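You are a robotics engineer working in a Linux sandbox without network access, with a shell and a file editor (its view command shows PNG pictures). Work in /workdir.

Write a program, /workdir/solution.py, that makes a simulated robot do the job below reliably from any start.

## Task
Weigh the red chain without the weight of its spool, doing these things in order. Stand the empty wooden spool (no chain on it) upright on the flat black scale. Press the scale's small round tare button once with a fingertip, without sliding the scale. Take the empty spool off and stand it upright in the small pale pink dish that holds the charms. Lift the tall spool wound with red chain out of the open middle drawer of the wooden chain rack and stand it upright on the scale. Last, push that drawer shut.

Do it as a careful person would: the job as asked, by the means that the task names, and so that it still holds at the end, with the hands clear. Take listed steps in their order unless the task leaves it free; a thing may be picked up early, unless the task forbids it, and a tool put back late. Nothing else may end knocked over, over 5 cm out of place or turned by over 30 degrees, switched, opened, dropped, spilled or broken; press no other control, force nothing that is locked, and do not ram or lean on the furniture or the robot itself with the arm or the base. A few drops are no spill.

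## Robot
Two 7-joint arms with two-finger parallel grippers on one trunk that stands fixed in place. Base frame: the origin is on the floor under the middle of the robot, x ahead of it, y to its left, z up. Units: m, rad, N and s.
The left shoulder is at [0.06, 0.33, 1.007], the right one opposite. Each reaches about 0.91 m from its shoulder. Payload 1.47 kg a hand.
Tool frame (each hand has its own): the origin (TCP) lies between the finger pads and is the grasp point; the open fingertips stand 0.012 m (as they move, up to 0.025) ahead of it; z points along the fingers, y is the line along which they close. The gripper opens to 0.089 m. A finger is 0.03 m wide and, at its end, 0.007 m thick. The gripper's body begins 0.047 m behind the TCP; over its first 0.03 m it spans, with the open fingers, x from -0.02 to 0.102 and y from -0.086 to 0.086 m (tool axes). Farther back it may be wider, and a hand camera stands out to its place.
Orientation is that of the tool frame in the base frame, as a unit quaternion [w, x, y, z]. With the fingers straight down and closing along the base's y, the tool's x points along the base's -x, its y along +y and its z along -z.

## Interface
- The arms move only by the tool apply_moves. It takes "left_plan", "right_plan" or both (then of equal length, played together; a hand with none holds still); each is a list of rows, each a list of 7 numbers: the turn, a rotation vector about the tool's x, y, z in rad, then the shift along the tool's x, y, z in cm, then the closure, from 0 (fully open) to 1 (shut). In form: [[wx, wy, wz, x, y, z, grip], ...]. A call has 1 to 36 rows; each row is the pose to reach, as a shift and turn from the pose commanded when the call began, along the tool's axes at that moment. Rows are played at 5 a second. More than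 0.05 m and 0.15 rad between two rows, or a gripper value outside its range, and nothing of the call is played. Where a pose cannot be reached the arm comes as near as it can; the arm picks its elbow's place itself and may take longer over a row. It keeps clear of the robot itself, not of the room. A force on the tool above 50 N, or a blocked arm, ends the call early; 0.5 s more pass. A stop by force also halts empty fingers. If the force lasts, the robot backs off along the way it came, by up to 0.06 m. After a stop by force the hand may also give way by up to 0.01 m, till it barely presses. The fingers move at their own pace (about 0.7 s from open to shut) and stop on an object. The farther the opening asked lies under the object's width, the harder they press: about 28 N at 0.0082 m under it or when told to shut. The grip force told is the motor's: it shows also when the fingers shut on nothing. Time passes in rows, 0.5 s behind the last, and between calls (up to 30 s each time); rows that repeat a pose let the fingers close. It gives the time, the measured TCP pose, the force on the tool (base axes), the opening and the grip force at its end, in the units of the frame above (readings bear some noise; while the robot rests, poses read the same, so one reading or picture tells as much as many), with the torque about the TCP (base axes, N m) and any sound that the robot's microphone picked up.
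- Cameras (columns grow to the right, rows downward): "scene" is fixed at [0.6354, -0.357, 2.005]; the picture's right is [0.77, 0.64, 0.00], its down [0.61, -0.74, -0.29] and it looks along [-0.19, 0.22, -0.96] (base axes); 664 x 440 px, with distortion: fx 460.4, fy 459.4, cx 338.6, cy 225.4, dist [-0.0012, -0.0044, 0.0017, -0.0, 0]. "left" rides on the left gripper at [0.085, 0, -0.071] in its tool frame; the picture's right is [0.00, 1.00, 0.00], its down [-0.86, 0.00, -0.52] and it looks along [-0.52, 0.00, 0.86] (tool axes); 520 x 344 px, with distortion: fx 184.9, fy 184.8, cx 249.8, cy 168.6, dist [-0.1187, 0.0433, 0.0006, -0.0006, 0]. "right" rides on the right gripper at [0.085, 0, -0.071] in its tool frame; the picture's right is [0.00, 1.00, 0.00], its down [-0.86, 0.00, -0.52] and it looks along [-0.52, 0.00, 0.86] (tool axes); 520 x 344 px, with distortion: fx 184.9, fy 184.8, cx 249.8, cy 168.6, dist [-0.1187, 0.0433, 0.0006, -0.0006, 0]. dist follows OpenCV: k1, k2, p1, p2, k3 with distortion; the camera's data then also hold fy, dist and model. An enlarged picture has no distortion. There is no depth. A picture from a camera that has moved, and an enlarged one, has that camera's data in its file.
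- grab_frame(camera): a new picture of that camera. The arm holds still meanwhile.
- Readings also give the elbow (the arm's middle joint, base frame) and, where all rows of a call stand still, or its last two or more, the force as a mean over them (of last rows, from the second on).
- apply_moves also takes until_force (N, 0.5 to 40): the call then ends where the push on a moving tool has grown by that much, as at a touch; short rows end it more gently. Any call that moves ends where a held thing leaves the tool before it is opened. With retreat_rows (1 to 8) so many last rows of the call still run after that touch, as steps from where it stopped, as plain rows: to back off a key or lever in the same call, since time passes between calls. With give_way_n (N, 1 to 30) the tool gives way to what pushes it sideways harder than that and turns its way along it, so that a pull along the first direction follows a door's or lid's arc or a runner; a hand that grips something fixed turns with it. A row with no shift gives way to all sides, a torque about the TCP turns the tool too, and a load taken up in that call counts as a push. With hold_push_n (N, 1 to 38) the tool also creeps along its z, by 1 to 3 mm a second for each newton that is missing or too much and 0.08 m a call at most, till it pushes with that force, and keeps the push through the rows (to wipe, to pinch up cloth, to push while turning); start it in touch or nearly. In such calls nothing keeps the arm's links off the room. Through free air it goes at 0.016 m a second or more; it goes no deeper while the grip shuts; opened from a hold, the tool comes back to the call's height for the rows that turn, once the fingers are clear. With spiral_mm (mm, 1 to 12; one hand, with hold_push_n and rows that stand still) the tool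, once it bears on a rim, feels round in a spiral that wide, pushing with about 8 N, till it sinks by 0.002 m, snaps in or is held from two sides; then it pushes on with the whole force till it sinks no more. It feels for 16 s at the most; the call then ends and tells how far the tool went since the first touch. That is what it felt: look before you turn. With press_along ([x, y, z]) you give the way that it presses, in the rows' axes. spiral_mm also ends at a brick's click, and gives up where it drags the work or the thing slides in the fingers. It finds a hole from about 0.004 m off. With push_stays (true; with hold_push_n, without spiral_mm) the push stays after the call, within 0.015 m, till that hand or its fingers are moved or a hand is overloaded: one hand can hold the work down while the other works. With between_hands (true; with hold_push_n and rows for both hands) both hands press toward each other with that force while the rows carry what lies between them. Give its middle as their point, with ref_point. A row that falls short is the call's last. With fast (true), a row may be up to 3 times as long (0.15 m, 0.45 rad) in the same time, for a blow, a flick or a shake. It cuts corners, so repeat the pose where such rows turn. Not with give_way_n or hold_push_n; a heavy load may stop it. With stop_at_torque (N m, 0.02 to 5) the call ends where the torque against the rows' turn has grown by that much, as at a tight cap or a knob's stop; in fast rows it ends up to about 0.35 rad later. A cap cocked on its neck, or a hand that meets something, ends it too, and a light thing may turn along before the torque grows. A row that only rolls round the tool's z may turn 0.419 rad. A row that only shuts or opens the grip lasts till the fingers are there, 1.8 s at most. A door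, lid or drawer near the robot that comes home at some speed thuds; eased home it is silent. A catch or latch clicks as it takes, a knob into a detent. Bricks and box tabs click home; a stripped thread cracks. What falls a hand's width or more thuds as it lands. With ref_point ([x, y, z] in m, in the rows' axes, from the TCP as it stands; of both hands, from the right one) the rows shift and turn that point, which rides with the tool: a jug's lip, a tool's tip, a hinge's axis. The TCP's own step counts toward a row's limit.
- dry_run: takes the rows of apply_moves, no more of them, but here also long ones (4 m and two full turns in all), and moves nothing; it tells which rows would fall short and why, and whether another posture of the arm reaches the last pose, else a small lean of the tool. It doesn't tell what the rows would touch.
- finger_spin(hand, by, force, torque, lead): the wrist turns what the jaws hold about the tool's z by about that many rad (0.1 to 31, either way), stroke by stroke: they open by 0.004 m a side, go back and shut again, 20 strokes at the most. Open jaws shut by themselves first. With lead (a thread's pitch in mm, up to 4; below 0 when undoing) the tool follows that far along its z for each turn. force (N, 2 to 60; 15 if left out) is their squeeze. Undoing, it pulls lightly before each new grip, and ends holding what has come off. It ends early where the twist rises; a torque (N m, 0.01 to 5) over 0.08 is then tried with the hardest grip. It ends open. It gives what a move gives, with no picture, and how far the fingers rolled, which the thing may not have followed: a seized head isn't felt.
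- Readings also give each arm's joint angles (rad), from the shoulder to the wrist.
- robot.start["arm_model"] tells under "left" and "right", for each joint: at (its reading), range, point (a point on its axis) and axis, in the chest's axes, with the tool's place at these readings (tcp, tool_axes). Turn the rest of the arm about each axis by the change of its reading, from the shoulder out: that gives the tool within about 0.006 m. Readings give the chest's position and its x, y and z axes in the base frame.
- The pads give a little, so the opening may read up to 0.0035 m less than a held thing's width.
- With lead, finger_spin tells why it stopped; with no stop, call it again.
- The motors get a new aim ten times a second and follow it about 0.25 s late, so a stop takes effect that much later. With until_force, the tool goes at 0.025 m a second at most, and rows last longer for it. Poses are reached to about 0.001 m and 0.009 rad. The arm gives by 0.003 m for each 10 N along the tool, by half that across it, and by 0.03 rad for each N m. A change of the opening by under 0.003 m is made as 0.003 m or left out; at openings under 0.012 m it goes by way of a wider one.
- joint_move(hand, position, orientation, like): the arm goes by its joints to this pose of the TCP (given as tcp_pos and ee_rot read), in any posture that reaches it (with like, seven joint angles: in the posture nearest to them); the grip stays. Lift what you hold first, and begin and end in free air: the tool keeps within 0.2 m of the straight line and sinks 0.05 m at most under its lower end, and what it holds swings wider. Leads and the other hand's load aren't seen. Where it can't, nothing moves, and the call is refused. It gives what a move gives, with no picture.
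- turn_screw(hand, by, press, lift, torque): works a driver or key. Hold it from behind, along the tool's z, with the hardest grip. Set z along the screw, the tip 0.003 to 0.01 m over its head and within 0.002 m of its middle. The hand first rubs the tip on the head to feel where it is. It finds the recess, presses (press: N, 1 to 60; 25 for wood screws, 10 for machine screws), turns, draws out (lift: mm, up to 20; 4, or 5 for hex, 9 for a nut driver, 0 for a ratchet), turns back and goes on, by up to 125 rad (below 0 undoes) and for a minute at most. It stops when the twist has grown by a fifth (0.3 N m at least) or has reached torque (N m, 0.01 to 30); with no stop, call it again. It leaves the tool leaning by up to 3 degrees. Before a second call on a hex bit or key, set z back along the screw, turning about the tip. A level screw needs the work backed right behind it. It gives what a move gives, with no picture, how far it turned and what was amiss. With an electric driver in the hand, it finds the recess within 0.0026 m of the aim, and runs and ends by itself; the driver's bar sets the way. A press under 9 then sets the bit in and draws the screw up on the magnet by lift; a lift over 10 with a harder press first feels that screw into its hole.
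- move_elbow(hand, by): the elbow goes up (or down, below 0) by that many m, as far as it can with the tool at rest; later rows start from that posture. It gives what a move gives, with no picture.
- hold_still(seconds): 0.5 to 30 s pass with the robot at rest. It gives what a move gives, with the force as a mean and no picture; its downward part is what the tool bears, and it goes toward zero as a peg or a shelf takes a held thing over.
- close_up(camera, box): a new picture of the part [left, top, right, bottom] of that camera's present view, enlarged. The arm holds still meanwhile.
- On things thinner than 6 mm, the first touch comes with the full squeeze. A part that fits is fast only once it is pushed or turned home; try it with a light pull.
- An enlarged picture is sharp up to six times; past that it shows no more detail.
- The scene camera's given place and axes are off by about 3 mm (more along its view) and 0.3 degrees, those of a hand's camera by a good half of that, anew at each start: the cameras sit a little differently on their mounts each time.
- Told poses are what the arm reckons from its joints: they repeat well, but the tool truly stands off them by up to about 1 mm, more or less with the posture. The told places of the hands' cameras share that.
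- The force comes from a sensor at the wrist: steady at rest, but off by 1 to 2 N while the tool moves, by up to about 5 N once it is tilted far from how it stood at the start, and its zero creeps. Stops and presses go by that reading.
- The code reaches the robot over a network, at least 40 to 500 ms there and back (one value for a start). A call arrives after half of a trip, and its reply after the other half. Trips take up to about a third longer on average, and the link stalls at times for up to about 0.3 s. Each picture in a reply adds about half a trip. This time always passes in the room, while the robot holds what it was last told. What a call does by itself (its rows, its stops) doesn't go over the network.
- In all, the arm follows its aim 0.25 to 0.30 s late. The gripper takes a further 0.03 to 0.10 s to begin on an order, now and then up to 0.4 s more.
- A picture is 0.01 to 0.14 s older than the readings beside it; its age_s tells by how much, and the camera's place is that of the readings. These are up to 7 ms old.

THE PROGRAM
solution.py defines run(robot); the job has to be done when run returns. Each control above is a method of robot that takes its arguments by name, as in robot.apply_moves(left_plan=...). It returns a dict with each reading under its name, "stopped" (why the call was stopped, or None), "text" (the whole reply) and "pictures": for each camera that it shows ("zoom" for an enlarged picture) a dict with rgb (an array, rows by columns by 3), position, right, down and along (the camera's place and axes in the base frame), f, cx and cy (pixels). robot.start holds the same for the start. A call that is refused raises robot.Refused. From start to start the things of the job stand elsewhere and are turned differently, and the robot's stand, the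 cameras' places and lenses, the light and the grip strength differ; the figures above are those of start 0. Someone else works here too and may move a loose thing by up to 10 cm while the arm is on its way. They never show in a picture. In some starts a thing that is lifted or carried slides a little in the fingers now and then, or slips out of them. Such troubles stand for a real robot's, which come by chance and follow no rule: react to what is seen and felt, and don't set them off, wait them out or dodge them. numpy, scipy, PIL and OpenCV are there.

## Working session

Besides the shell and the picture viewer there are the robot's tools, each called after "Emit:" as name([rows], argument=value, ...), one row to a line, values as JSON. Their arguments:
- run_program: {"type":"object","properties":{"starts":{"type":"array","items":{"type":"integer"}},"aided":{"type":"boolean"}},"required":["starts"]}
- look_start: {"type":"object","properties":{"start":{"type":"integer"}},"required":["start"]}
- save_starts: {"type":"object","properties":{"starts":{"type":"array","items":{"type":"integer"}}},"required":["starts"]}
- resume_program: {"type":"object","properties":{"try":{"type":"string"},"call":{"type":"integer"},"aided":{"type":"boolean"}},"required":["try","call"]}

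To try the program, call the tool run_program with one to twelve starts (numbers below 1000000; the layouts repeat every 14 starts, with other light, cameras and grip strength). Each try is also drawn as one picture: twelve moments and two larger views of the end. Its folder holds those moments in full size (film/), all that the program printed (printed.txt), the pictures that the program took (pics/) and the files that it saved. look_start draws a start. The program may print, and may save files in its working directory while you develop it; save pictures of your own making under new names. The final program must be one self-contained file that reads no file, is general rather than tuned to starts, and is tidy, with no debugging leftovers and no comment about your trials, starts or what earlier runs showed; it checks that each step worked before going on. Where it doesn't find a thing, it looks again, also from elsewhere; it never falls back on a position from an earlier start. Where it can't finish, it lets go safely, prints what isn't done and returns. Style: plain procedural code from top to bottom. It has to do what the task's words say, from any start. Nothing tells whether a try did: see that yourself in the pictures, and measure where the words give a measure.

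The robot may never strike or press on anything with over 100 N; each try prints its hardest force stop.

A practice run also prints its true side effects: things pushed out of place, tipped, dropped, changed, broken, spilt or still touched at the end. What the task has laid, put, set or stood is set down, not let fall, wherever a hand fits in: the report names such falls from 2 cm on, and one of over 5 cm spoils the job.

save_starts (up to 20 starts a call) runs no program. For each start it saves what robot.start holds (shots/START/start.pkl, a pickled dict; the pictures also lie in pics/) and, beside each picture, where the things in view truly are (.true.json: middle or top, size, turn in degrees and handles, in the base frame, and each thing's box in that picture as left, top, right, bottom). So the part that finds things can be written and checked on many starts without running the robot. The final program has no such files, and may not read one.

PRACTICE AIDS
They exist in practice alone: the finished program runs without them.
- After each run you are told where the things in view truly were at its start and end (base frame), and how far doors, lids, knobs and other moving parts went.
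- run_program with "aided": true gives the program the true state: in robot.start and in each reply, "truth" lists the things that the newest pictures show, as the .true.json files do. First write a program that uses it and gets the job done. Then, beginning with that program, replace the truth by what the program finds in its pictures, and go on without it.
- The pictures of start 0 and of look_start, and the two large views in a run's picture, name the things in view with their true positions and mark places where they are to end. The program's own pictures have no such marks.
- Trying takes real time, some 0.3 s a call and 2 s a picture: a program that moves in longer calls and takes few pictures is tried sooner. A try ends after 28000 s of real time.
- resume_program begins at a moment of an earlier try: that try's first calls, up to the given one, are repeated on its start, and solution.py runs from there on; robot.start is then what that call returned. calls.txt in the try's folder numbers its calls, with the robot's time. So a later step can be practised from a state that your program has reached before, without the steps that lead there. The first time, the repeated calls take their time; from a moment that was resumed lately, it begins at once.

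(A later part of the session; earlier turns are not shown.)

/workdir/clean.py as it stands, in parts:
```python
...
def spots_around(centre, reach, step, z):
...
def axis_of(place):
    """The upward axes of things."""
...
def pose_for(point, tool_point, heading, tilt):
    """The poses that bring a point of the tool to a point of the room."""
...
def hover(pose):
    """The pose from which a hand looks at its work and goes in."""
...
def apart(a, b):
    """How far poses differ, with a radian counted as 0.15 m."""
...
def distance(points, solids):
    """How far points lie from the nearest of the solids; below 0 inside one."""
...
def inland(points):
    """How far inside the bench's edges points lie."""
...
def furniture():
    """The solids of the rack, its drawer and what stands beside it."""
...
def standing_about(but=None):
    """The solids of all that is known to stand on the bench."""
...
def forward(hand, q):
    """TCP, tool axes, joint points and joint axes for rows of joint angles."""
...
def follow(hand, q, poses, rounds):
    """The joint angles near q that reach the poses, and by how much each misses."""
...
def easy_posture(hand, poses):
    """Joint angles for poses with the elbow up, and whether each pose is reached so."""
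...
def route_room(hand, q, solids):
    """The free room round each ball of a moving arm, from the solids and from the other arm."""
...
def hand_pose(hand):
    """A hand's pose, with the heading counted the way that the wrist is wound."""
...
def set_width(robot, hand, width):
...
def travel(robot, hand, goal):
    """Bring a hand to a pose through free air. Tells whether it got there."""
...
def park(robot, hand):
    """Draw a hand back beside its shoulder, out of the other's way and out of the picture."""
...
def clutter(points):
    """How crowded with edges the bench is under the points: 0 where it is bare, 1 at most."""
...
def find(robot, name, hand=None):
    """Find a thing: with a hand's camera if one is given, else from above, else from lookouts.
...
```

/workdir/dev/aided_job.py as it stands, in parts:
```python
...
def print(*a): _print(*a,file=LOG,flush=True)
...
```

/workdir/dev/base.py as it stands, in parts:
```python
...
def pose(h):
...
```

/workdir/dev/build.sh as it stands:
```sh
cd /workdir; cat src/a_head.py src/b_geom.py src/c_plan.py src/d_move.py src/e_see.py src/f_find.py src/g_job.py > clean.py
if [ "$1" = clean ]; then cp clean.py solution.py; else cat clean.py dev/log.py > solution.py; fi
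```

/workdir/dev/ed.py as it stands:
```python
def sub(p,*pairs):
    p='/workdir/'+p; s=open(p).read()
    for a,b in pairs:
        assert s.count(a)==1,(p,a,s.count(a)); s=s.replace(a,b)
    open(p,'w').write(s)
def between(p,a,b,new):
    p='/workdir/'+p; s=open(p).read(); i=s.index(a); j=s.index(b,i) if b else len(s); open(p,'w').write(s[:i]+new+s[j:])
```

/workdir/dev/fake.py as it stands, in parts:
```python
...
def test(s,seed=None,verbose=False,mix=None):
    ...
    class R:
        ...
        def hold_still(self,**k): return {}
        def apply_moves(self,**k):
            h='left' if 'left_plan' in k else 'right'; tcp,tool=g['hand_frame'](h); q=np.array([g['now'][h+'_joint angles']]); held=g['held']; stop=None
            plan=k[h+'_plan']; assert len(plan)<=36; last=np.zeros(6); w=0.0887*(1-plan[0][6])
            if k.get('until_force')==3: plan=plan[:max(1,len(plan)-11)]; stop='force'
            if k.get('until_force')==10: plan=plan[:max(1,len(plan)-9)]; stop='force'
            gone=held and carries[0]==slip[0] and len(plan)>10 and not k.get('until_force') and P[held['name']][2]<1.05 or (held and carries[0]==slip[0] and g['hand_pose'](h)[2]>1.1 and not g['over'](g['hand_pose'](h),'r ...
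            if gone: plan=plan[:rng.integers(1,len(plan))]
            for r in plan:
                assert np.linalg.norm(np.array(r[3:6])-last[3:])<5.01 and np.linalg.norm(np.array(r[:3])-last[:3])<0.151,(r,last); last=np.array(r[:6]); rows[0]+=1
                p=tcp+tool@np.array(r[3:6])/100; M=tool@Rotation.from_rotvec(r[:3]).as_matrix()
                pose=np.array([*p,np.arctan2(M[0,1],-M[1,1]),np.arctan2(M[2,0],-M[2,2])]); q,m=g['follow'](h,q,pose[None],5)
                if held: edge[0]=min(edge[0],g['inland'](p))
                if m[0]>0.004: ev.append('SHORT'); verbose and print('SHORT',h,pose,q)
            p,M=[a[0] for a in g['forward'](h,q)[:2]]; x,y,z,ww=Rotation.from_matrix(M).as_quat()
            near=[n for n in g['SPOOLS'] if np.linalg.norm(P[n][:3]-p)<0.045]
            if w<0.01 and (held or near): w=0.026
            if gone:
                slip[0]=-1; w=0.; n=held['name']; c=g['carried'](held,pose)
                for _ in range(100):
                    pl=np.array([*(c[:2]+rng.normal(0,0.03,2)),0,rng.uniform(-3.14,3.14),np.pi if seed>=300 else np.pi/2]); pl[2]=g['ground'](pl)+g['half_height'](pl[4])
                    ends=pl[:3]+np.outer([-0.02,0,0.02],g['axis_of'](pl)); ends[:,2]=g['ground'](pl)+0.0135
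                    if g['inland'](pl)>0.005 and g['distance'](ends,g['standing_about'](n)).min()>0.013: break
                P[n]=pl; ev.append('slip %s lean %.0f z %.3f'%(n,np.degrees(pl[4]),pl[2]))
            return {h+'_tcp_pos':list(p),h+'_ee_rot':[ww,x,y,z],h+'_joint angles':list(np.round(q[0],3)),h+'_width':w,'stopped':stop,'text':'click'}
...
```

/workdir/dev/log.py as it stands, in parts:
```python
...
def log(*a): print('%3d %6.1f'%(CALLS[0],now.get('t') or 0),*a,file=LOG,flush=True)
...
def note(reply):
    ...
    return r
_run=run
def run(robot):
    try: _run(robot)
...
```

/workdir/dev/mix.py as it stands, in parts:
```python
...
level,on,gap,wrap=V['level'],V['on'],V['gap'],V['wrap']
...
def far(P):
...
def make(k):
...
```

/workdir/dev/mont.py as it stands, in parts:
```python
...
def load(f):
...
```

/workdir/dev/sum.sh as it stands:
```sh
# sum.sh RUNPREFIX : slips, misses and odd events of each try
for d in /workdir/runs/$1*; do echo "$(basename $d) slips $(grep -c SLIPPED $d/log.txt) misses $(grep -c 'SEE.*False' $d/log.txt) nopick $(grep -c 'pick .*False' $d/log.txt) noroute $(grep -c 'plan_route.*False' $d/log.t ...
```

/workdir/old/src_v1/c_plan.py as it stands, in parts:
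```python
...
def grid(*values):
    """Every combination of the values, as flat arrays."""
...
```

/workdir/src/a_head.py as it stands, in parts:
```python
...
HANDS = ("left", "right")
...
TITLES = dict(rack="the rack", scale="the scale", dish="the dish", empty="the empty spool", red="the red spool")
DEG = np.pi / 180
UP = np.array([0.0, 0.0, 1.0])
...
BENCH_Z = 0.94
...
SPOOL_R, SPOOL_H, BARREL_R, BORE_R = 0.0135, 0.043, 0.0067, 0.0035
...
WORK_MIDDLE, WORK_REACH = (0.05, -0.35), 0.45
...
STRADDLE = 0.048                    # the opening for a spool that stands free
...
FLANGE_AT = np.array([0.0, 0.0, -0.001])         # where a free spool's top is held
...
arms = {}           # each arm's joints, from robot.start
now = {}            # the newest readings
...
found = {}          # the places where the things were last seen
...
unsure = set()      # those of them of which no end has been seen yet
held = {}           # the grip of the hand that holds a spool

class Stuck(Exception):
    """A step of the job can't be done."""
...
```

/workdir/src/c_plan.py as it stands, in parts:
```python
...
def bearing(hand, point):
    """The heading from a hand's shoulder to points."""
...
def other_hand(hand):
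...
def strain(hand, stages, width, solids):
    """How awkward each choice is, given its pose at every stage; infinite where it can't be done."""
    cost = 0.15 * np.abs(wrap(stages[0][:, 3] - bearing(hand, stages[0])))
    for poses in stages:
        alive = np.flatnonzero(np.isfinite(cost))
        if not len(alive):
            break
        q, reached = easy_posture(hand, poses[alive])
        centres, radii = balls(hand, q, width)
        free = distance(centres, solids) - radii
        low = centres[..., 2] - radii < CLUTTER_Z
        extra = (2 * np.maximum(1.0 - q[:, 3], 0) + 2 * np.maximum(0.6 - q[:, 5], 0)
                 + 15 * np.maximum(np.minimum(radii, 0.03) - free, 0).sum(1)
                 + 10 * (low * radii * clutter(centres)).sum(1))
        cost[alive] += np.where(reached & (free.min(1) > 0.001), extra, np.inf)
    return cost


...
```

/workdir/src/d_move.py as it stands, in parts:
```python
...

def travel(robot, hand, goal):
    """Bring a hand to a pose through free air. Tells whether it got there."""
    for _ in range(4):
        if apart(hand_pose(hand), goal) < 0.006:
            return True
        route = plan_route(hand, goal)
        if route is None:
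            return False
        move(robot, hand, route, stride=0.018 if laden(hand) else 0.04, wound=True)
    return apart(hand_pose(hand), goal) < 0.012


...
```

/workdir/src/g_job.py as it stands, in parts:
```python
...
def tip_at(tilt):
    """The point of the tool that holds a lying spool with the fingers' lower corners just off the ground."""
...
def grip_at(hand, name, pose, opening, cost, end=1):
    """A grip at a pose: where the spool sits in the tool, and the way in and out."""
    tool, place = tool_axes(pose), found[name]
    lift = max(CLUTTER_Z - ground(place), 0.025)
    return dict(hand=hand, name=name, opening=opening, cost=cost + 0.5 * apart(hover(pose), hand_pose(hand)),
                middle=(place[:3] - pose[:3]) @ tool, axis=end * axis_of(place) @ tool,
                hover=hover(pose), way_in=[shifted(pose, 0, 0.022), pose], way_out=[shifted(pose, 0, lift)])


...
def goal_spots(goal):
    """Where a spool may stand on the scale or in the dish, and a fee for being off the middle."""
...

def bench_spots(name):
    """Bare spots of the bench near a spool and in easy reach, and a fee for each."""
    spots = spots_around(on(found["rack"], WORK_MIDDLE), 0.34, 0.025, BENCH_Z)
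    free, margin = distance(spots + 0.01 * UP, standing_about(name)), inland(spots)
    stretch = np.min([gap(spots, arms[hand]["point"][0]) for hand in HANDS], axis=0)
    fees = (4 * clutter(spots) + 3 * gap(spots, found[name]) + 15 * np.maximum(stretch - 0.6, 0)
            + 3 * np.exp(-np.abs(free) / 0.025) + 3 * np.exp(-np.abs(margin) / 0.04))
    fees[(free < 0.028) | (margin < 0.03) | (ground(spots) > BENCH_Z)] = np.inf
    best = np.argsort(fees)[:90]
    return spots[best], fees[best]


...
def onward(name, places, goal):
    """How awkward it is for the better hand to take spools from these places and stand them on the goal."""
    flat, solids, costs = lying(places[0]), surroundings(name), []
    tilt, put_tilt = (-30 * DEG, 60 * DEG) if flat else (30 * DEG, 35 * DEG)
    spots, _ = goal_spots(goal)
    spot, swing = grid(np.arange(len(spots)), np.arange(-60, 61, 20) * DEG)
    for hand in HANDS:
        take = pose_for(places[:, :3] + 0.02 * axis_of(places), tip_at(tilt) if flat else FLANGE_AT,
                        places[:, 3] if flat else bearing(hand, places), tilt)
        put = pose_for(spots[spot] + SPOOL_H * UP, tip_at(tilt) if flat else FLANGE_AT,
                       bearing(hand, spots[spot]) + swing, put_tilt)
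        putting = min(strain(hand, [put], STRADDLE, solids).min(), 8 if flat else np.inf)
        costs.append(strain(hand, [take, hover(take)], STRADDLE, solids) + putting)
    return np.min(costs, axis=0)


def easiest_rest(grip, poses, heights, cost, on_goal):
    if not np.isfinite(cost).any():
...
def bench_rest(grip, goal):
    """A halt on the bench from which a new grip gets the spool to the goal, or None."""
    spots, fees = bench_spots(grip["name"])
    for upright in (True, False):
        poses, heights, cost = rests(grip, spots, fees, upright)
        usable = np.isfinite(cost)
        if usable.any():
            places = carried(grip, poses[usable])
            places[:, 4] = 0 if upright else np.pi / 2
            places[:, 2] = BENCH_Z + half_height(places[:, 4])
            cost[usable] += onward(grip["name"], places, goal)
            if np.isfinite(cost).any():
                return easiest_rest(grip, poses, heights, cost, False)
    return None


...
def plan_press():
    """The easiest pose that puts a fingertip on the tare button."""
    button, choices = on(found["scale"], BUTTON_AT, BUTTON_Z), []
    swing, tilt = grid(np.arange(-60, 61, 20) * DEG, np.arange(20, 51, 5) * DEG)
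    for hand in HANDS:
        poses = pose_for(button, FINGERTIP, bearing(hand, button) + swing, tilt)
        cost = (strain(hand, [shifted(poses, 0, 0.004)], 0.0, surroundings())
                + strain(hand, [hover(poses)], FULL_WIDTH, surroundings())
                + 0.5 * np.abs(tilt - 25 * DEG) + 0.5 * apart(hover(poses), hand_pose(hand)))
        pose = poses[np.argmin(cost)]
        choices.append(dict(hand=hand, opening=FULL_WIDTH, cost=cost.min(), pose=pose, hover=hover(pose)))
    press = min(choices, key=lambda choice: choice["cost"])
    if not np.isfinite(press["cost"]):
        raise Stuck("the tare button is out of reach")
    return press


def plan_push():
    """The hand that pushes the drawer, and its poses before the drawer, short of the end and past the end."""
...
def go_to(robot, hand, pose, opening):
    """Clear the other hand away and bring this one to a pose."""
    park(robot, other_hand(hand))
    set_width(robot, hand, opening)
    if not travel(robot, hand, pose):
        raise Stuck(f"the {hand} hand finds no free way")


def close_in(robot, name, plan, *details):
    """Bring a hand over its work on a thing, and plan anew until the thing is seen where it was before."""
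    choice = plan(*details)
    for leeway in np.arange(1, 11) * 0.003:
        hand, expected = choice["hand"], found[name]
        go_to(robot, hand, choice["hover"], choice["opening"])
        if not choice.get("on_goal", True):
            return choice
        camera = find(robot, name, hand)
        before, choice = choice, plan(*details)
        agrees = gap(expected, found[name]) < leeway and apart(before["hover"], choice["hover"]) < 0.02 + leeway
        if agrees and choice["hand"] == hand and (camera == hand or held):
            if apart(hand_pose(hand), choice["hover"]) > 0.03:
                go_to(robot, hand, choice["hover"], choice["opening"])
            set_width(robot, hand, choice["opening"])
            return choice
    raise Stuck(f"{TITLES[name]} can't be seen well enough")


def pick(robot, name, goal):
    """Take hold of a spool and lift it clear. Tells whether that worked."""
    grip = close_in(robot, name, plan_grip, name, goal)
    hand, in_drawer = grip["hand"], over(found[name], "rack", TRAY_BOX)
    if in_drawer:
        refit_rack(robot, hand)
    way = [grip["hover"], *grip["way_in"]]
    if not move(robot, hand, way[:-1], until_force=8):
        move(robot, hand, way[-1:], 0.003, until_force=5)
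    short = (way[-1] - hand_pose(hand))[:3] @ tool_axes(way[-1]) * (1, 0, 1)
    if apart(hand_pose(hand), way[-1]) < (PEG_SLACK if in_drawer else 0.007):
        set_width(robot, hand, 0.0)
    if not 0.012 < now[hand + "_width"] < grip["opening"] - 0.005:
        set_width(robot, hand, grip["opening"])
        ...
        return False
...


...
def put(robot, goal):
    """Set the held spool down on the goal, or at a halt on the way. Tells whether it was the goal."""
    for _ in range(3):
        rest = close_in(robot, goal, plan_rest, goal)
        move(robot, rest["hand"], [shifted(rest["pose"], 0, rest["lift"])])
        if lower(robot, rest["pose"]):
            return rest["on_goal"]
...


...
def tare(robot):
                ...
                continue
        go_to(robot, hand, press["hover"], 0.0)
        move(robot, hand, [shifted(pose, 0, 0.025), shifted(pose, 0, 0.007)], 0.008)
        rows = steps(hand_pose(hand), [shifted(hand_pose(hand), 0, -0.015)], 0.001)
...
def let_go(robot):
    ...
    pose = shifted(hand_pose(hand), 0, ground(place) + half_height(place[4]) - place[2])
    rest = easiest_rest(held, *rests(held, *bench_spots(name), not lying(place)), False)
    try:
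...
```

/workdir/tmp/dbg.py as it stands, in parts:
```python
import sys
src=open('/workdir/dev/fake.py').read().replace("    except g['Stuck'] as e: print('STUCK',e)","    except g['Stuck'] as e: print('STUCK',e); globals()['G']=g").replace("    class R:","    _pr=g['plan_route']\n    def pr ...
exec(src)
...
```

```bash
cd /workdir; PYTHONPATH=dev python3 - <<'E'
from ed import *
sub('src/g_job.py',
('''def bench_spots(name):
    """Bare spots of the bench near a spool and in easy reach, and a fee for each."""
    spots = spots_around(on(found["rack"], WORK_MIDDLE), 0.34, 0.025, BENCH_Z)
    free, margin = distance(spots + 0.01 * UP, standing_about(name)), inland(spots)
    stretch = np.min([gap(spots, arms[hand]["point"][0]) for hand in HANDS], axis=0)
    fees = (4 * clutter(spots) + 3 * gap(spots, found[name]) + 15 * np.maximum(stretch - 0.6, 0)
''','''def bench_spots(grip):
    """Bare spots of the bench near a gripped spool and in easy reach, and a fee for each."""
    spots, name = spots_around(on(found["rack"], WORK_MIDDLE), 0.34, 0.025, BENCH_Z), grip["name"]
    free, margin = distance(spots + 0.01 * UP, standing_about(name)), inland(spots)
    own, other = (gap(spots, arms[hand]["point"][0]) for hand in (grip["hand"], other_hand(grip["hand"])))
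    stretch = np.maximum(np.minimum(own, other) - 0.6, 0) + 2 * np.maximum(own - 0.74, 0)
    fees = (4 * clutter(spots) + 3 * gap(spots, found[name]) + 15 * stretch
'''),
('bench_spots(grip["name"])','bench_spots(grip)'),
('*bench_spots(name)','*bench_spots(held)'),
('''    tilt, put_tilt = (-30 * DEG, 60 * DEG) if flat else (30 * DEG, 35 * DEG)
    spots, _ = goal_spots(goal)
    spot, swing = grid(np.arange(len(spots)), np.arange(-60, 61, 20) * DEG)
    for hand in HANDS:
        take = pose_for(places[:, :3] + 0.02 * axis_of(places), tip_at(tilt) if flat else FLANGE_AT,
                        places[:, 3] if flat else bearing(hand, places), tilt)
        put = pose_for(spots[spot] + SPOOL_H * UP, tip_at(tilt) if flat else FLANGE_AT,
                       bearing(hand, spots[spot]) + swing, put_tilt)
        putting = min(strain(hand, [put], STRADDLE, solids).min(), 8 if flat else np.inf)
        costs.append(strain(hand, [take, hover(take)], STRADDLE, solids) + putting)
    return np.min(costs, axis=0)
''','''    spots, _ = goal_spots(goal)
    spot, swing = grid(np.arange(len(spots)), np.arange(-60, 61, 20) * DEG)
    for hand in HANDS:
        for tilt, put_tilt in np.array([(-30, 60)] if flat else [(30, 35), (50, 55), (10, 15)]) * DEG:
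            at = tip_at(tilt) if flat else FLANGE_AT
            put = pose_for(spots[spot] + SPOOL_H * UP, at, bearing(hand, spots[spot]) + swing, put_tilt)
            putting = min(strain(hand, [put], STRADDLE, solids).min(), 8 if flat else np.inf)
            if np.isfinite(putting):
                take = pose_for(places[:, :3] + 0.02 * axis_of(places), at,
                                places[:, 3] if flat else bearing(hand, places), tilt)
                costs.append(strain(hand, [take, hover(take)], STRADDLE, solids) + putting + abs(tilt - 30 * DEG))
    return np.min(costs, axis=0, initial=np.inf)
'''),
('''    swing, tilt = grid(np.arange(-60, 61, 20) * DEG, np.arange(20, 51, 5) * DEG)
''','''    swing, tilt = grid(np.arange(-90, 91, 15) * DEG, np.arange(10, 66, 5) * DEG)
'''),
('''                hover=hover(pose), way_in=''','''                pose=pose, hover=hover(pose), way_in='''),
('''    """Clear the other hand away and bring this one to a pose."""
    park(robot, other_hand(hand))
    set_width(robot, hand, opening)
    if not travel(robot, hand, pose):
        raise Stuck(f"the {hand} hand finds no free way")
''','''    """Clear the other hand away and bring this one to a pose. Tells whether it got there."""
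    park(robot, other_hand(hand))
    set_width(robot, hand, opening)
    return travel(robot, hand, pose)
'''))
between('src/g_job.py','def close_in(','def pick(','''def close_in(robot, name, plan, *details):
    """Bring a hand over its work on a thing, and plan anew until the thing is seen where it was before."""
    barred.clear()
    choice, leeway = plan(*details), 0.0
    for _ in range(14):
        hand, expected = choice["hand"], found[name]
        if not go_to(robot, hand, choice["hover"], choice["opening"]):
            barred.append((hand, choice["pose"]))
            choice = plan(*details)
            continue
        if not choice.get("on_goal", True):
            return choice
        camera, leeway = find(robot, name, hand), leeway + 0.003
        before, choice = choice, plan(*details)
        agrees = gap(expected, found[name]) < leeway and apart(before["hover"], choice["hover"]) < 0.02 + leeway
        if agrees and choice["hand"] == hand and (camera == hand or held):
            set_width(robot, hand, choice["opening"])
            if apart(hand_pose(hand), choice["hover"]) < 0.03 or travel(robot, hand, choice["hover"]):
                return choice
    raise Stuck(f"no hand gets a good way to {TITLES[name]} and a good view of it")


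''')
sub('src/g_job.py',
('''        go_to(robot, hand, press["hover"], 0.0)
''','''        if not go_to(robot, hand, press["hover"], 0.0):
            continue
'''),
('''    for _ in range(3):
        hand, (before, short, past) = plan_push()
        go_to(robot, hand, before, 0.0)
''','''    for _ in range(5):
        hand, (before, short, past) = plan_push()
        if not go_to(robot, hand, before, 0.0):
            barred.append((hand, before))
            continue
'''))
sub('src/c_plan.py',('''    for poses in stages:
        alive =''','''    for whose, pose in barred:
        cost[(apart(stages[0], pose) < 0.07) & (whose == hand)] = np.inf
    for poses in stages:
        alive ='''))
sub('src/a_head.py',('''held = {}  ''','''barred = []         # hands, each with a pose to which it has found no free way
held = {}  '''))
E
sh dev/build.sh; export OMP_NUM_THREADS=1; cd tmp; cat > ks.py <<'E'
import sys; sys.path.insert(0,'/workdir/dev')
from mix import *
for k in map(int,sys.argv[1:]):
    i,j,P=make(k); print('k',k,'j',j,np.round(P['rack'][[0,1,3]],2),np.round(far(P),2),end=' '); test(i,mix=P)
E
python3 ks.py 4 19 28 47 54 60 > o1.txt 2>&1 & python3 ks.py 65 81 83 94 101 > o2.txt 2>&1; wait; cat o1.txt o2.txt
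```

```text
k 4 j 7 [0.53 0.44 0.79] [0.72 0.79 0.7  0.66] 10 None l:e48>Us l:e48>Ud l:r39>Ub l:r48>Us Done. | rows 621 edge 0.030 cpu 15
k 19 j 12 [0.53 0.46 0.79] [0.81 0.71 0.81 0.7 ] 8 None l:e48>Us l:e48>Ud l:r39>Ub l:r48>Us Done. | rows 597 edge 0.041 cpu 18
k 28 j 12 [0.49 0.3  0.79] [0.72 0.66 0.78 0.66] 9 None l:e48>Us l:e48>Ud SHORT Stopped: no hand gets a good way to the scale and a good view of it. N l:r39>Ub | rows 435 edge 0.046 cpu 45
k 47 j 10 [ 0.65 -0.1   0.  ] [0.57 0.47 0.65 0.6 ] 1 None r:e48>Us r:e48>Ud Stopped: no hand can bring the red spool to the scale. Not done: stand | rows 367 edge 0.023 cpu 9
k 54 j 5 [0.6 0.2 0. ] [0.45 0.76 0.76 0.74] 7 None l:e48>Us r:e48>Ud l:r39>Us Done. | rows 580 edge 0.071 cpu 17
k 60 j 0 [ 0.65 -0.05  0.  ] [0.49 0.69 0.69 0.8 ] 2 None r:e48>Us r:e48>Ud l:r39>Ub r:r48>Us Done. | rows 649 edge 0.032 cpu 18
k 65 j 7 [ 0.65 -0.05  0.  ] [0.49 0.67 0.79 0.69] 2 None r:e48>Us r:e48>Ud l:r39>Ub r:r48>Us Done. | rows 680 edge 0.032 cpu 15
k 81 j 2 [0.6 0.  0. ] [0.43 0.57 0.6  0.64] 0 None l:e48>Us r:e48>Ud SHORT SHORT SHORT SHORT SHORT SHORT SHORT SHORT SHORT SHORT SHORT SHORT SHORT SHORT SHORT SHORT SHORT SHORT SHORT SHORT SHORT SHORT SHORT SHORT SHORT SHORT SHORT SHORT SHORT SHORT SHORT SHORT SHORT SHORT SHORT SHORT SHORT SHORT SHORT SHORT SHORT SHORT SHORT SHORT SHORT SHORT SHORT SHORT SHORT SHORT SHORT SHORT SHORT l:r39>Us Done. | rows 567 edge 0.029 cpu 12
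k 83 j 0 [0.53 0.39 0.79] [0.75 0.78 0.65 0.69] 10 None l:e48>Us Stopped: the tare button is out of reach. Not done: press the tare but | rows 166 edge 0.074 cpu 4
k 94 j 11 [0.6  0.05 0.  ] [0.43 0.72 0.64 0.76] 0 None l:e48>Us r:e48>Ud SHORT SHORT SHORT SHORT SHORT SHORT SHORT SHORT SHORT SHORT SHORT SHORT SHORT SHORT SHORT SHORT SHORT SHORT SHORT SHORT SHORT SHORT SHORT l:r39>Us Done. | rows 555 edge 0.055 cpu 14
k 101 j 12 [0.53 0.46 0.79] [0.81 0.71 0.81 0.7 ] 8 None l:e48>Us l:e48>Ud l:r39>Ub l:r48>Us Done. | rows 597 edge 0.041 cpu 19
```

```bash
cd /workdir/tmp; export OMP_NUM_THREADS=1; (python3 ../dev/mix.py -v 81 > o1.txt 2>&1 &  python3 ../dev/mix.py -v 28 > o2.txt 2>&1; wait); grep -v SHORT o1.txt | cut -c1-260 | tail -22; grep SHORT o1.txt | head -3 | cut -c1-200; echo; cut -c1-260 o2.txt | tail -45 | head -24
```

```text
plan_grip ['empty', 'dish'] {'hand': 'right', 'cost': np.float64(1.7095568970373525), 'pose': array([ 0.615, -0.108,  1.   ,  0.38 ,  0.349]), 'hover': array([ 0.587, -0.119,  1.06 ,  0.38 ,  0.349])} 0.2
plan_route ['right', array([ 0.587, -0.119,  1.06 ,  0.38 ,  0.349])] (True, 'from q', array([-0.19,  0.16,  0.42,  1.79, -0.1 ,  0.77,  0.06])) 0.5
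plan_grip ['empty', 'dish'] {'hand': 'right', 'cost': np.float64(1.63192574576088), 'pose': array([ 0.615, -0.108,  1.   ,  0.38 ,  0.349]), 'hover': array([ 0.587, -0.119,  1.06 ,  0.38 ,  0.349])} 0.2
plan_rest ['dish'] {'hand': 'right', 'cost': np.float64(1.4692747208197328), 'pose': array([ 0.632, -0.383,  0.988,  0.257,  0.349]), 'hover': array([ 0.589, -0.394,  1.029,  0.257,  0.349])} 0.0
plan_route ['right', array([ 0.589, -0.394,  1.029,  0.257,  0.349])] (True, 'from q', array([-0.1 ,  0.17,  0.51,  1.8 , -0.12,  0.85,  0.08])) 1.2
plan_rest ['dish'] {'hand': 'right', 'cost': np.float64(1.4692747208197328), 'pose': array([ 0.632, -0.383,  0.988,  0.257,  0.349]), 'hover': array([ 0.589, -0.394,  1.029,  0.257,  0.349])} 0.0
plan_route ['right', array([ 0.281, -0.485,  1.247, -0.611,  0.436])] (True, 'from q', array([-0.43, -0.02,  0.27,  1.93,  0.18,  0.91, -0.5 ])) 0.5
plan_route ['left', array([0.479, 0.171, 1.253, 0.   , 0.733])] (True, 'from q', array([ 1.2 , -1.07, -0.43,  1.71, -0.77,  2.3 ,  1.02])) 0.5
plan_grip ['red', 'scale'] {'hand': 'left', 'cost': np.float64(0.42147272819442483), 'pose': array([0.598, 0.152, 1.131, 0.   , 0.349]), 'hover': array([0.479, 0.152, 1.253, 0.   , 0.733])} 0.1
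plan_route ['left', array([0.479, 0.152, 1.253, 0.   , 0.733])] (True, 'from q', array([ 1.54, -0.69, -0.58,  1.93, -0.97,  1.38,  0.98])) 0.5
plan_grip ['red', 'scale'] {'hand': 'left', 'cost': np.float64(0.42064984492629354), 'pose': array([0.598, 0.152, 1.131, 0.   , 0.349]), 'hover': array([0.479, 0.152, 1.253, 0.   , 0.733])} 0.1
plan_rest ['scale'] {'hand': 'left', 'cost': np.float64(0.8324475955179957), 'pose': array([ 0.615, -0.108,  1.01 ,  0.03 ,  0.436]), 'hover': array([ 0.57 , -0.11 ,  1.039,  0.03 ,  0.436])} 0.1
plan_route ['left', array([ 0.57 , -0.11 ,  1.039,  0.03 ,  0.436])] (False, 'from q', array([ 3.04, -0.72, -1.68,  0.99, -1.3 ,  1.7 ,  1.07])) 0.4
plan_rest ['scale'] {'hand': 'left', 'cost': np.float64(1.0578532059705406), 'pose': array([ 0.606, -0.12 ,  1.009, -0.341,  0.349]), 'hover': array([ 0.564, -0.105,  1.038, -0.341,  0.349])} 0.0
plan_route ['left', array([ 0.564, -0.105,  1.038, -0.341,  0.349])] (False, 'from q', array([ 3.04, -0.72, -1.68,  0.99, -1.3 ,  1.7 ,  1.07])) 0.5
plan_rest ['scale'] {'hand': 'left', 'cost': np.float64(1.4700672319945287), 'pose': array([ 0.593, -0.087,  1.01 ,  0.384,  0.436]), 'hover': array([ 0.552, -0.104,  1.039,  0.384,  0.436])} 0.0
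plan_route ['left', array([ 0.552, -0.104,  1.039,  0.384,  0.436])] (False, 'from q', array([ 3.04, -0.72, -1.68,  0.99, -1.3 ,  1.7 ,  1.07])) 0.4
plan_rest ['scale'] {'hand': 'left', 'cost': np.float64(1.403841154447259), 'pose': array([ 0.595, -0.131,  1.009, -0.711,  0.349]), 'hover': array([ 0.561, -0.102,  1.038, -0.711,  0.349])} 0.0
plan_route ['left', array([ 0.561, -0.102,  1.038, -0.711,  0.349])] (True, 'from q', array([ 3.04, -0.72, -1.68,  0.99, -1.3 ,  1.7 ,  1.07])) 1.1
plan_rest ['scale'] {'hand': 'left', 'cost': np.float64(1.403841154447259), 'pose': array([ 0.595, -0.131,  1.009, -0.711,  0.349]), 'hover': array([ 0.561, -0.102,  1.038, -0.711,  0.349])} 0.0
plan_route ['left', array([0.443, 0.028, 1.143, 0.   , 0.873])] (True, 'from q', array([ 3.04, -1.  , -1.54,  1.22, -1.21,  1.48,  0.5 ])) 0.3
plan_route ['left', array([0.281, 0.485, 1.247, 0.611, 0.175])] (True, 'from q', array([ 2.17, -0.72, -0.85,  2.15, -1.39,  1.48,  1.56])) 0.5
SHORT left [ 0.592 -0.021  1.209 -0.     0.559] [[ 3.044 -0.483 -1.963  1.146 -0.913  1.454  0.96 ]]
SHORT left [ 0.592 -0.037  1.209 -0.     0.559] [[ 3.044 -0.546 -1.915  1.088 -1.002  1.512  0.989]]
SHORT left [ 0.592 -0.053  1.209 -0.     0.559] [[ 3.044 -0.609 -1.856  1.032 -1.098  1.573  1.014]]

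plan_route ['left', array([ 0.634, -0.098,  1.029,  0.098,  0.873])] (True, 'from q', array([ 0.75,  1.06, -0.99,  0.85,  0.03,  1.1 ,  1.18])) 0.9
plan_rest ['dish'] {'hand': 'left', 'cost': np.float64(2.3036693054591497), 'pose': array([ 0.679, -0.093,  0.988,  0.098,  0.873]), 'hover': array([ 0.634, -0.098,  1.029,  0.098,  0.873])} 0.0
plan_route ['left', array([0.281, 0.485, 1.247, 0.611, 0.436])] (False, 'from q', array([ 1.44,  0.7 , -0.96,  1.48, -0.16,  0.6 ,  0.99])) 0.9
plan_route ['left', array([0.281, 0.485, 1.247, 0.611, 0.175])] (False, 'from q', array([ 1.44,  0.7 , -0.96,  1.48, -0.16,  0.6 ,  0.99])) 0.9
plan_route ['left', array([0.314, 0.423, 1.247, 0.349, 0.436])] (False, 'from q', array([ 1.44,  0.7 , -0.96,  1.48, -0.16,  0.6 ,  0.99])) 1.0
plan_route ['right', array([0.289, 0.339, 1.253, 0.785, 0.733])] (False, 'from q', array([-0.6 , -0.87, -0.  ,  2.05, -0.01,  1.53,  0.01])) 1.8
plan_route ['left', array([0.289, 0.339, 1.253, 0.785, 0.733])] (True, 'from q', array([ 1.44,  0.7 , -0.96,  1.48, -0.16,  0.6 ,  0.99])) 1.3
plan_grip ['red', 'scale'] {'hand': 'left', 'cost': np.float64(0.8595701779728631), 'pose': array([0.387, 0.41 , 1.131, 0.785, 0.349]), 'hover': array([0.302, 0.325, 1.253, 0.785, 0.733])} 0.6
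plan_route ['left', array([0.302, 0.325, 1.253, 0.785, 0.733])] (True, 'from q', array([ 3.  ,  1.08, -2.86,  2.19, -0.28,  1.5 ,  0.79])) 0.5
plan_grip ['red', 'scale'] {'hand': 'left', 'cost': np.float64(0.8587472947047318), 'pose': array([0.387, 0.41 , 1.131, 0.785, 0.349]), 'hover': array([0.302, 0.325, 1.253, 0.785, 0.733])} 0.5
SHORT left [0.385 0.408 1.162 0.785 0.384] [[ 2.929  0.702 -3.044  2.192 -0.176  1.344  0.663]]
plan_rest ['scale'] {'hand': 'left', 'cost': np.float64(12.564519991631402), 'pose': array([ 0.712,  0.048,  0.991, -0.408,  0.349]), 'hover': array([ 0.712,  0.048,  1.038, -0.408,  0.349])} 0.4
plan_route ['left', array([ 0.712,  0.048,  1.038, -0.408,  0.349])] (False, 'from q', array([ 2.8 ,  0.12, -2.45,  1.6 , -0.43,  1.41,  1.17])) 1.3
plan_rest ['scale'] {'hand': 'left', 'cost': np.float64(12.657168504182927), 'pose': array([ 0.709,  0.024,  0.992, -0.091,  0.436]), 'hover': array([ 0.709,  0.024,  1.039, -0.091,  0.436])} 0.5
plan_route ['left', array([ 0.709,  0.024,  1.039, -0.091,  0.436])] (False, 'from q', array([ 2.8 ,  0.12, -2.45,  1.6 , -0.43,  1.41,  1.17])) 1.3
plan_rest ['scale'] {'hand': 'left', 'cost': np.float64(12.745644008933088), 'pose': array([ 0.709,  0.024,  0.992, -0.789,  0.436]), 'hover': array([ 0.709,  0.024,  1.039, -0.789,  0.436])} 0.4
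plan_route ['left', array([ 0.709,  0.024,  1.039, -0.789,  0.436])] (False, 'from q', array([ 2.8 ,  0.12, -2.45,  1.6 , -0.43,  1.41,  1.17])) 1.3
plan_rest ['scale'] {'hand': 'left', 'cost': np.float64(12.818191620685363), 'pose': array([ 0.709, -0.001,  0.992, -0.471,  0.436]), 'hover': array([ 0.709, -0.001,  1.039, -0.471,  0.436])} 0.5
plan_route ['left', array([ 0.709, -0.001,  1.039, -0.471,  0.436])] (False, 'from q', array([ 2.8 ,  0.12, -2.45,  1.6 , -0.43,  1.41,  1.17])) 1.3
plan_rest ['scale'] {'hand': 'left', 'cost': np.float64(12.94091846616659), 'pose': array([0.709, 0.049, 0.992, 0.29 , 0.436]), 'hover': array([0.709, 0.049, 1.039, 0.29 , 0.436])} 0.4
plan_route ['left', array([0.709, 0.049, 1.039, 0.29 , 0.436])] (False, 'from q', array([ 2.8 ,  0.12, -2.45,  1.6 , -0.43,  1.41,  1.17])) 1.3
plan_rest ['scale'] {'hand': 'left', 'cost': np.float64(13.051772839767182), 'pose': array([ 0.712,  0.074,  0.991, -0.026,  0.349]), 'hover': array([ 0.712,  0.074,  1.038, -0.026,  0.349])} 0.5
plan_route ['left', array([ 0.712,  0.074,  1.038, -0.026,  0.349])] (False, 'from q', array([ 2.8 ,  0.12, -2.45,  1.6 , -0.43,  1.41,  1.17])) 1.4
plan_rest ['scale'] {'hand': 'left', 'cost': np.float64(13.333736028106905), 'pose': array([ 0.686,  0.047,  0.991, -1.121,  0.349]), 'hover': array([ 0.686,  0.047,  1.038, -1.121,  0.349])} 0.4
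```

```bash
cd /workdir; cat > tmp/ns.py <<'E'
import glob,pickle,numpy as np
np.set_printoptions(precision=2,suppress=True,linewidth=200)
g={}; exec(open('/workdir/clean.py').read(),g)
rows=[]
for f in sorted(glob.glob('/workdir/runs/030*/moves.pkl')):
    arms,M=pickle.load(open(f,'rb')); g['arms'].update(arms); last=0
    for hand,q0,poses,q1,dt,s,o in M:
        if s or o: continue
        e,ok=g['easy_posture'](hand,poses[-1:]); z=g['forward'](hand,np.vstack([q1,e]))[2][:,2,2]
        rows.append(z[1]-z[0])
        if z[1]-z[0]>0.012 and abs(z[1]-z[0]-last)>0.003: print(f[14:26],hand[0],poses[-1],'real',np.array(q1),'easy',e[0],'rise %.3f'%(z[1]-z[0]))
        last=z[1]-z[0]
print(len(rows),np.percentile(rows,[1,50,75,90,99])); print(arms['left']['point'],arms['left']['axis'])
E
python3 tmp/ns.py | tail -50
```

```text
030_start223 r [ 0.35 -0.3   1.14  1.68  0.48] real [ 0.44 -0.63 -0.48  2.1   0.21  1.65 -1.61] easy [-0.02 -0.54 -0.18  2.09  0.37  1.72 -1.82] rise 0.015
030_start223 l [0.53 0.12 1.25 0.01 0.73] real [-0.39 -0.41  0.72  1.82  0.01  0.95  0.39] easy [ 0.49 -0.28  0.05  1.8  -0.41  1.01  0.67] rise 0.013
030_start223 l [0.65 0.1  1.15 0.01 0.35] real [-0.25  0.48  1.01  1.17 -0.62  1.41  0.67] easy [ 0.41  0.33  0.01  1.19 -0.15  1.3   0.44] rise 0.018
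030_start223 l [ 0.64 -0.1   1.21 -0.26  0.7 ] real [ 0.27  0.65  0.92  0.89 -0.96  1.25  0.72] easy [ 0.72  0.51 -0.02  0.94 -0.32  1.07  0.52] rise 0.023
030_start223 l [ 0.61 -0.11  1.04  0.37  0.52] real [ 0.48  0.79  0.74  0.94 -1.02  1.48  1.44] easy [ 0.85  0.7  -0.03  0.97 -0.48  1.3   1.29] rise 0.019
030_start223 l [ 0.58 -0.13  1.05  0.37  0.52] real [ 0.51  0.74  0.72  0.98 -0.98  1.5   1.48] easy [ 0.89  0.65 -0.02  1.01 -0.5   1.34  1.32] rise 0.017
030_start223 l [ 0.5  -0.02  1.14 -0.    0.96] real [-0.56 -0.61  1.18  2.11 -0.11  0.52  0.85] easy [ 0.77 -0.15  0.1   2.03 -1.    0.82  1.43] rise 0.050
030_start224 l [0.48 0.17 1.25 0.   0.73] real [-0.39 -0.66  0.57  1.99  0.22  0.99  0.17] easy [ 0.42 -0.5   0.07  1.99 -0.34  1.01  0.58] rise 0.025
030_start224 l [ 0.59 -0.09  1.21  0.    0.56] real [ 0.42  0.65  0.89  0.75 -0.99  1.58  0.93] easy [ 0.8   0.54 -0.    0.79 -0.39  1.42  0.78] rise 0.019
030_start224 l [ 0.61 -0.15  1.04 -0.34  0.52] real [ 0.17  0.76  0.99  1.21 -1.    1.1   0.85] easy [ 0.78  0.55 -0.03  1.27 -0.26  0.86  0.54] rise 0.037
030_start224 l [0.44 0.03 1.14 0.01 0.96] real [ 0.14 -0.52  0.62  2.3  -0.61  0.64  1.19] easy [ 0.67 -0.4   0.2   2.26 -0.92  0.81  1.39] rise 0.015
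030_start225 l [ 0.25  0.43  1.29 -0.47  0.26] real [ 0.03 -0.74 -0.29  1.69 -0.04  1.96 -0.7 ] easy [-0.51 -0.67 -0.11  1.69  0.18  1.99 -0.99] rise 0.014
030_start225 l [ 0.65  0.05  1.15 -0.    0.35] real [ 0.04  0.53  0.78  1.01 -0.59  1.45  0.68] easy [ 0.49  0.43  0.01  1.04 -0.17  1.36  0.51] rise 0.013
030_start225 l [ 0.63 -0.15  1.25 -0.26  0.86] real [ 0.48  0.67  0.74  0.76 -1.01  1.19  0.76] easy [ 0.82  0.57 -0.05  0.82 -0.43  1.02  0.61] rise 0.017
030_start225 l [ 0.61 -0.2   1.05 -0.41  0.52] real [ 0.42  0.83  0.83  0.95 -0.92  1.15  0.74] easy [ 0.84  0.7  -0.03  0.99 -0.22  0.98  0.5 ] rise 0.027
030_start228 r [ 0.21 -0.43  1.29  1.93  0.23] real [ 0.8  -0.8  -0.52  1.46 -0.2   2.39 -1.66] easy [-0.63 -0.48 -0.07  1.47  0.11  2.34 -2.55] rise 0.054
030_start228 l [0.39 0.53 1.15 0.79 0.35] real [ 0.23 -0.66 -0.46  2.11 -0.49  1.35  0.64] easy [-0.54 -0.56  0.03  2.13 -0.08  1.24  0.29] rise 0.016
030_start228 l [0.28 0.48 1.25 0.61 0.44] real [ 0.33 -0.97 -0.28  2.   -0.53  1.72  0.56] easy [-0.61 -0.87  0.    2.05  0.    1.53  0.  ] rise 0.024
030_start231 l [ 0.62 -0.11  1.05  0.07  0.88] real [ 1.42  0.56 -0.81  1.56 -0.44  0.61  1.18] easy [ 0.92  0.44 -0.15  1.51 -0.88  0.77  1.4 ] rise 0.016
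030_start231 l [0.72 0.08 1.03 0.37 0.87] real [ 1.18  0.61 -0.89  1.58 -0.35  0.58  1.15] easy [ 0.63  0.46 -0.16  1.53 -0.9   0.75  1.44] rise 0.023
030_start231 l [0.74 0.08 1.06 0.37 0.87] real [ 1.09  0.61 -0.83  1.46 -0.31  0.64  1.07] easy [ 0.61  0.49 -0.15  1.42 -0.83  0.8   1.33] rise 0.020
030_start231 l [0.48 0.37 1.25 0.   0.73] real [ 0.57 -0.75 -0.41  2.1  -0.45  1.03  0.25] easy [-0.11 -0.65 -0.02  2.11  0.09  0.95 -0.15] rise 0.020
030_start231 l [0.48 0.35 1.25 0.   0.73] real [ 0.57 -0.72 -0.37  2.09 -0.44  1.03  0.28] easy [-0.05 -0.65 -0.01  2.11  0.04  0.95 -0.07] rise 0.013
030_start231 l [ 0.47  0.34  1.25 -0.    0.73] real [ 0.63 -0.74 -0.38  2.1  -0.48  1.04  0.33] easy [-0.02 -0.66 -0.01  2.12  0.02  0.95 -0.04] rise 0.015
030_start231 l [0.28 0.48 1.25 0.61 0.17] real [ 0.12 -0.72 -0.31  1.8  -0.3   1.86  0.36] easy [-0.61 -0.64  0.    1.82  0.    1.79 -0.  ] rise 0.014
206 [-0.    0.    0.01  0.02  0.05]
[[ 0.06  0.33  1.01]
 [ 0.06  0.33  1.01]
 [-0.02  0.49  1.24]
 [ 0.01  0.46  1.27]
 [ 0.17  0.37  1.57]
 [ 0.17  0.37  1.57]
 [ 0.23  0.32  1.47]] [[ 0.    0.   -1.  ]
 [ 0.89  0.45  0.  ]
 [ 0.28 -0.55 -0.78]
 [ 0.74  0.64 -0.18]
 [-0.55  0.43 -0.72]
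 [ 0.62  0.79  0.  ]
 [ 0.   -0.    1.  ]]
```

```bash
cd /workdir; PYTHONPATH=dev python3 - <<'E'
from ed import *
sub('src/d_move.py',
('''def travel(robot, hand, goal):
    """Bring a hand to a pose through free air. Tells whether it got there."""
    for _ in range(4):
''','''def raise_elbow(robot, hand):
    """Swing an elbow that has drifted aside up again, if there is room for that."""
    poses = np.tile(hand_pose(hand), (8, 1))
    easy, reached = easy_posture(hand, poses[:1])
    swing, _ = follow(hand, np.linspace(now[hand + "_joint angles"], easy[0], len(poses)), poses, 5)
    heights, room = forward(hand, swing)[2][:, 2, 2], route_room(hand, swing, furniture())
    if reached[0] and heights[-1] > heights[0] + 0.02 and np.all(room > np.minimum(room[0] - 0.003, 0.02)):
        note(robot.move_elbow(hand=hand, by=float(heights[-1] - heights[0])))


def travel(robot, hand, goal):
    """Bring a hand to a pose through free air. Tells whether it got there."""
    for _ in range(4):
        raise_elbow(robot, hand)
'''))
sub('dev/fake.py',('''        def apply_moves(''','''        def move_elbow(self,hand,by):
            p=np.tile(g['hand_pose'](hand),(20,1)); sw,_=g['follow'](hand,np.linspace(g['now'][hand+'_joint angles'],g['easy_posture'](hand,p[:1])[0][0],20),p,6)
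            ev.append('E'); return {hand+'_joint angles':list(np.round(sw[16],3))}
        def apply_moves('''))
sub('dev/log.py',('''_run=run
''','''_raise=raise_elbow
def raise_elbow(robot,hand):
    q,t,p,e=np.array(now[hand+'_joint angles']),now['t'],hand_pose(hand),now[hand+'_elbow'][2]; _raise(robot,hand)
    if now['t']!=t: log('ELBOW',hand,q,np.array(now[hand+'_joint angles']),'easy',easy_posture(hand,p[None])[0][0],'rose %.3f'%(now[hand+'_elbow'][2]-e),'tool moved %.1f'%(1000*apart(p,hand_pose(hand))),'%.1fs'%(now['t']-t),now['stopped'],now['text'][:100])
_run=run
'''))
E
sh dev/build.sh; export OMP_NUM_THREADS=1; cd tmp; python3 ks.py 28 81 > o1.txt 2>&1 & python3 ks.py 94 4 19  > o2.txt 2>&1; wait; cat o1.txt o2.txt
```

```text
k 28 j 12 [0.49 0.3  0.79] [0.72 0.66 0.78 0.66] 9 None E l:e48>Us l:e48>Ud E E E E l:r39>Ub l:r48>Us E Done. | rows 678 edge 0.046 cpu 19
k 81 j 2 [0.6 0.  0. ] [0.43 0.57 0.6  0.64] 0 None l:e48>Us E r:e48>Ud l:r39>Us Done. | rows 539 edge 0.029 cpu 14
k 94 j 11 [0.6  0.05 0.  ] [0.43 0.72 0.64 0.76] 0 None E l:e48>Us E r:e48>Ud l:r39>Us Done. | rows 548 edge 0.055 cpu 14
k 4 j 7 [0.53 0.44 0.79] [0.72 0.79 0.7  0.66] 10 None l:e48>Us l:e48>Ud l:r39>Ub l:r48>Us E Done. | rows 621 edge 0.030 cpu 17
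k 19 j 12 [0.53 0.46 0.79] [0.81 0.71 0.81 0.7 ] 8 None E l:e48>Us l:e48>Ud E l:r39>Us Done. | rows 507 edge 0.041 cpu 12
```

Emit:
run_program(starts=[223,224], aided=true)

```text
start 223: the program ran to its end; ended at 236 s after 117 calls; force stops 0; side effects: none; picture: runs/036_start223/film.png
truly, at the start (base frame, m): empty spool middle [0.463, -0.441, 0.962], turned 137.0 degrees; bench scale pan top [0.743, -0.172, 0.958], turned -16.0 degrees; bench scale tare button middle [0.767, -0.287, 0.959], slid to -0.0 (shut 0.0, open 0.002); charm dish top [0.688, -0.408, 0.944], turned -97.0 degrees; red enamel chain spool middle [0.646, 0.102, 1.109], turned -90.0 degrees; middle chain drawer middle [0.621, 0.159, 1.106], slid to 0.125 (shut 0.0, open 0.125); bench scale middle [0.738, -0.189, 0.949], turned -16.0 degrees; green bead chain middle [0.579, 0.055, 1.123]; blue enamel chain middle [0.579, 0.075, 1.124]; red enamel chain middle [0.58, 0.095, 1.125]; rainbow enamel chain middle [0.58, 0.115, 1.127]; green enamel chain middle [0.58, 0.154, 1.126]; gold figaro chain middle [0.58, 0.173, 1.125]; gold rolo chain middle [0.579, 0.193, 1.124]; gold wheat chain middle [0.58, 0.215, 1.127]; gold ring chain middle [0.58, 0.253, 1.125]
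truly, at the end (base frame, m): empty spool middle [0.689, -0.407, 0.968], turned 101.0 degrees; bench scale pan top [0.743, -0.172, 0.958], turned -16.0 degrees; bench scale tare button middle [0.767, -0.287, 0.959], slid to -0.0 (shut 0.0, open 0.002); charm dish top [0.688, -0.408, 0.944], turned -97.0 degrees; red enamel chain spool middle [0.743, -0.173, 0.987], turned -86.0 degrees; middle chain drawer middle [0.746, 0.159, 1.106], slid to 0.0 (shut 0.0, open 0.125); bench scale middle [0.738, -0.189, 0.949], turned -16.0 degrees; posy of silk roses middle [0.663, 0.501, 1.121], turned -90.0 degrees; white glass pot middle [0.647, 0.5, 1.072], turned -90.0 degrees
truly, parts that move: bench scale tare button slides from 0 (shut) to 2 (open) mm: -0 at the start, -0 to -0 on the way, -0 at the end; middle chain drawer slides from 0 (shut) to 125 (open) mm: 125 at the start, -0 to 125 on the way, 0 at the end
Done.

start 224: the program ran to its end; ended at 213 s after 102 calls; force stops 0; side effects: none; picture: runs/036_start224/film.png
truly, at the start (base frame, m): empty spool middle [0.477, -0.414, 0.962], turned -57.0 degrees; bench scale pan top [0.685, -0.162, 0.958], turned 91.0 degrees; bench scale tare button middle [0.788, -0.106, 0.959], slid to -0.0 (shut 0.0, open 0.002); charm dish top [0.701, -0.33, 0.944], turned 63.0 degrees; red enamel chain spool middle [0.596, 0.152, 1.109], turned -90.0 degrees; middle chain drawer middle [0.571, 0.209, 1.106], slid to 0.125 (shut 0.0, open 0.125); bench scale middle [0.703, -0.162, 0.949], turned 91.0 degrees; green bead chain middle [0.529, 0.105, 1.123]; blue enamel chain middle [0.529, 0.125, 1.124]; red enamel chain middle [0.53, 0.145, 1.125]; rainbow enamel chain middle [0.53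, 0.165, 1.127]; green enamel chain middle [0.53, 0.204, 1.126]; gold figaro chain middle [0.53, 0.223, 1.125]; gold rolo chain middle [0.529, 0.243, 1.124]; gold wheat chain middle [0.53, 0.265, 1.127]; gold ring chain middle [0.53, 0.304, 1.125]
truly, at the end (base frame, m): empty spool middle [0.702, -0.331, 0.968], turned 24.0 degrees; bench scale pan top [0.685, -0.162, 0.958], turned 91.0 degrees; bench scale tare button middle [0.788, -0.106, 0.959], slid to -0.0 (shut 0.0, open 0.002); charm dish top [0.701, -0.33, 0.944], turned 63.0 degrees; red enamel chain spool middle [0.659, -0.164, 0.987], turned -110.0 degrees; middle chain drawer middle [0.696, 0.209, 1.106], slid to -0.0 (shut 0.0, open 0.125); bench scale middle [0.703, -0.162, 0.949], turned 91.0 degrees
truly, parts that move: bench scale tare button slides from 0 (shut) to 2 (open) mm: -0 at the start, -0 to -0 on the way, -0 at the end; middle chain drawer slides from 0 (shut) to 125 (open) mm: 125 at the start, -0 to 125 on the way, -0 at the end
Done.
```

```bash
cd /workdir; grep -h ELBOW runs/036_*/log.txt | cut -c1-420; sh dev/sum.sh 036
```

```text
 78  146.3 ELBOW left [ 0.274  0.634  0.885  0.904 -0.939  1.239  0.716] [ 0.613  0.51   0.178  0.946 -0.445  1.087  0.559] easy [ 0.727  0.505 -0.017  0.951 -0.322  1.066  0.526] rose 0.015 tool moved 2.0 2.2s None t: 146.3
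 66  134.3 ELBOW left [-0.386 -0.661  0.576  1.998  0.229  0.988  0.173] [ 0.117 -0.534  0.272  2.004 -0.161  0.977  0.454] easy [ 0.418 -0.503  0.073  1.992 -0.346  1.013  0.587] rose 0.020 tool moved 1.6 1.5s None t: 134.3
 97  208.1 ELBOW left [ 0.339 -0.986 -0.29   2.014 -0.534  1.712  0.56 ] [-0.321 -0.88  -0.106  2.051 -0.164  1.538  0.168] easy [-0.613 -0.871 -0.002  2.055  0.003  1.519 -0.008] rose 0.023 tool moved 1.0 1.7s None t: 208.1
036_start223 slips 0 misses 0 nopick 0 noroute 0 clicks 2 thud 0 moved 0  Done.
036_start224 slips 0 misses 0 nopick 0 noroute 0 clicks 2 thud 0 moved 0  Done.
```

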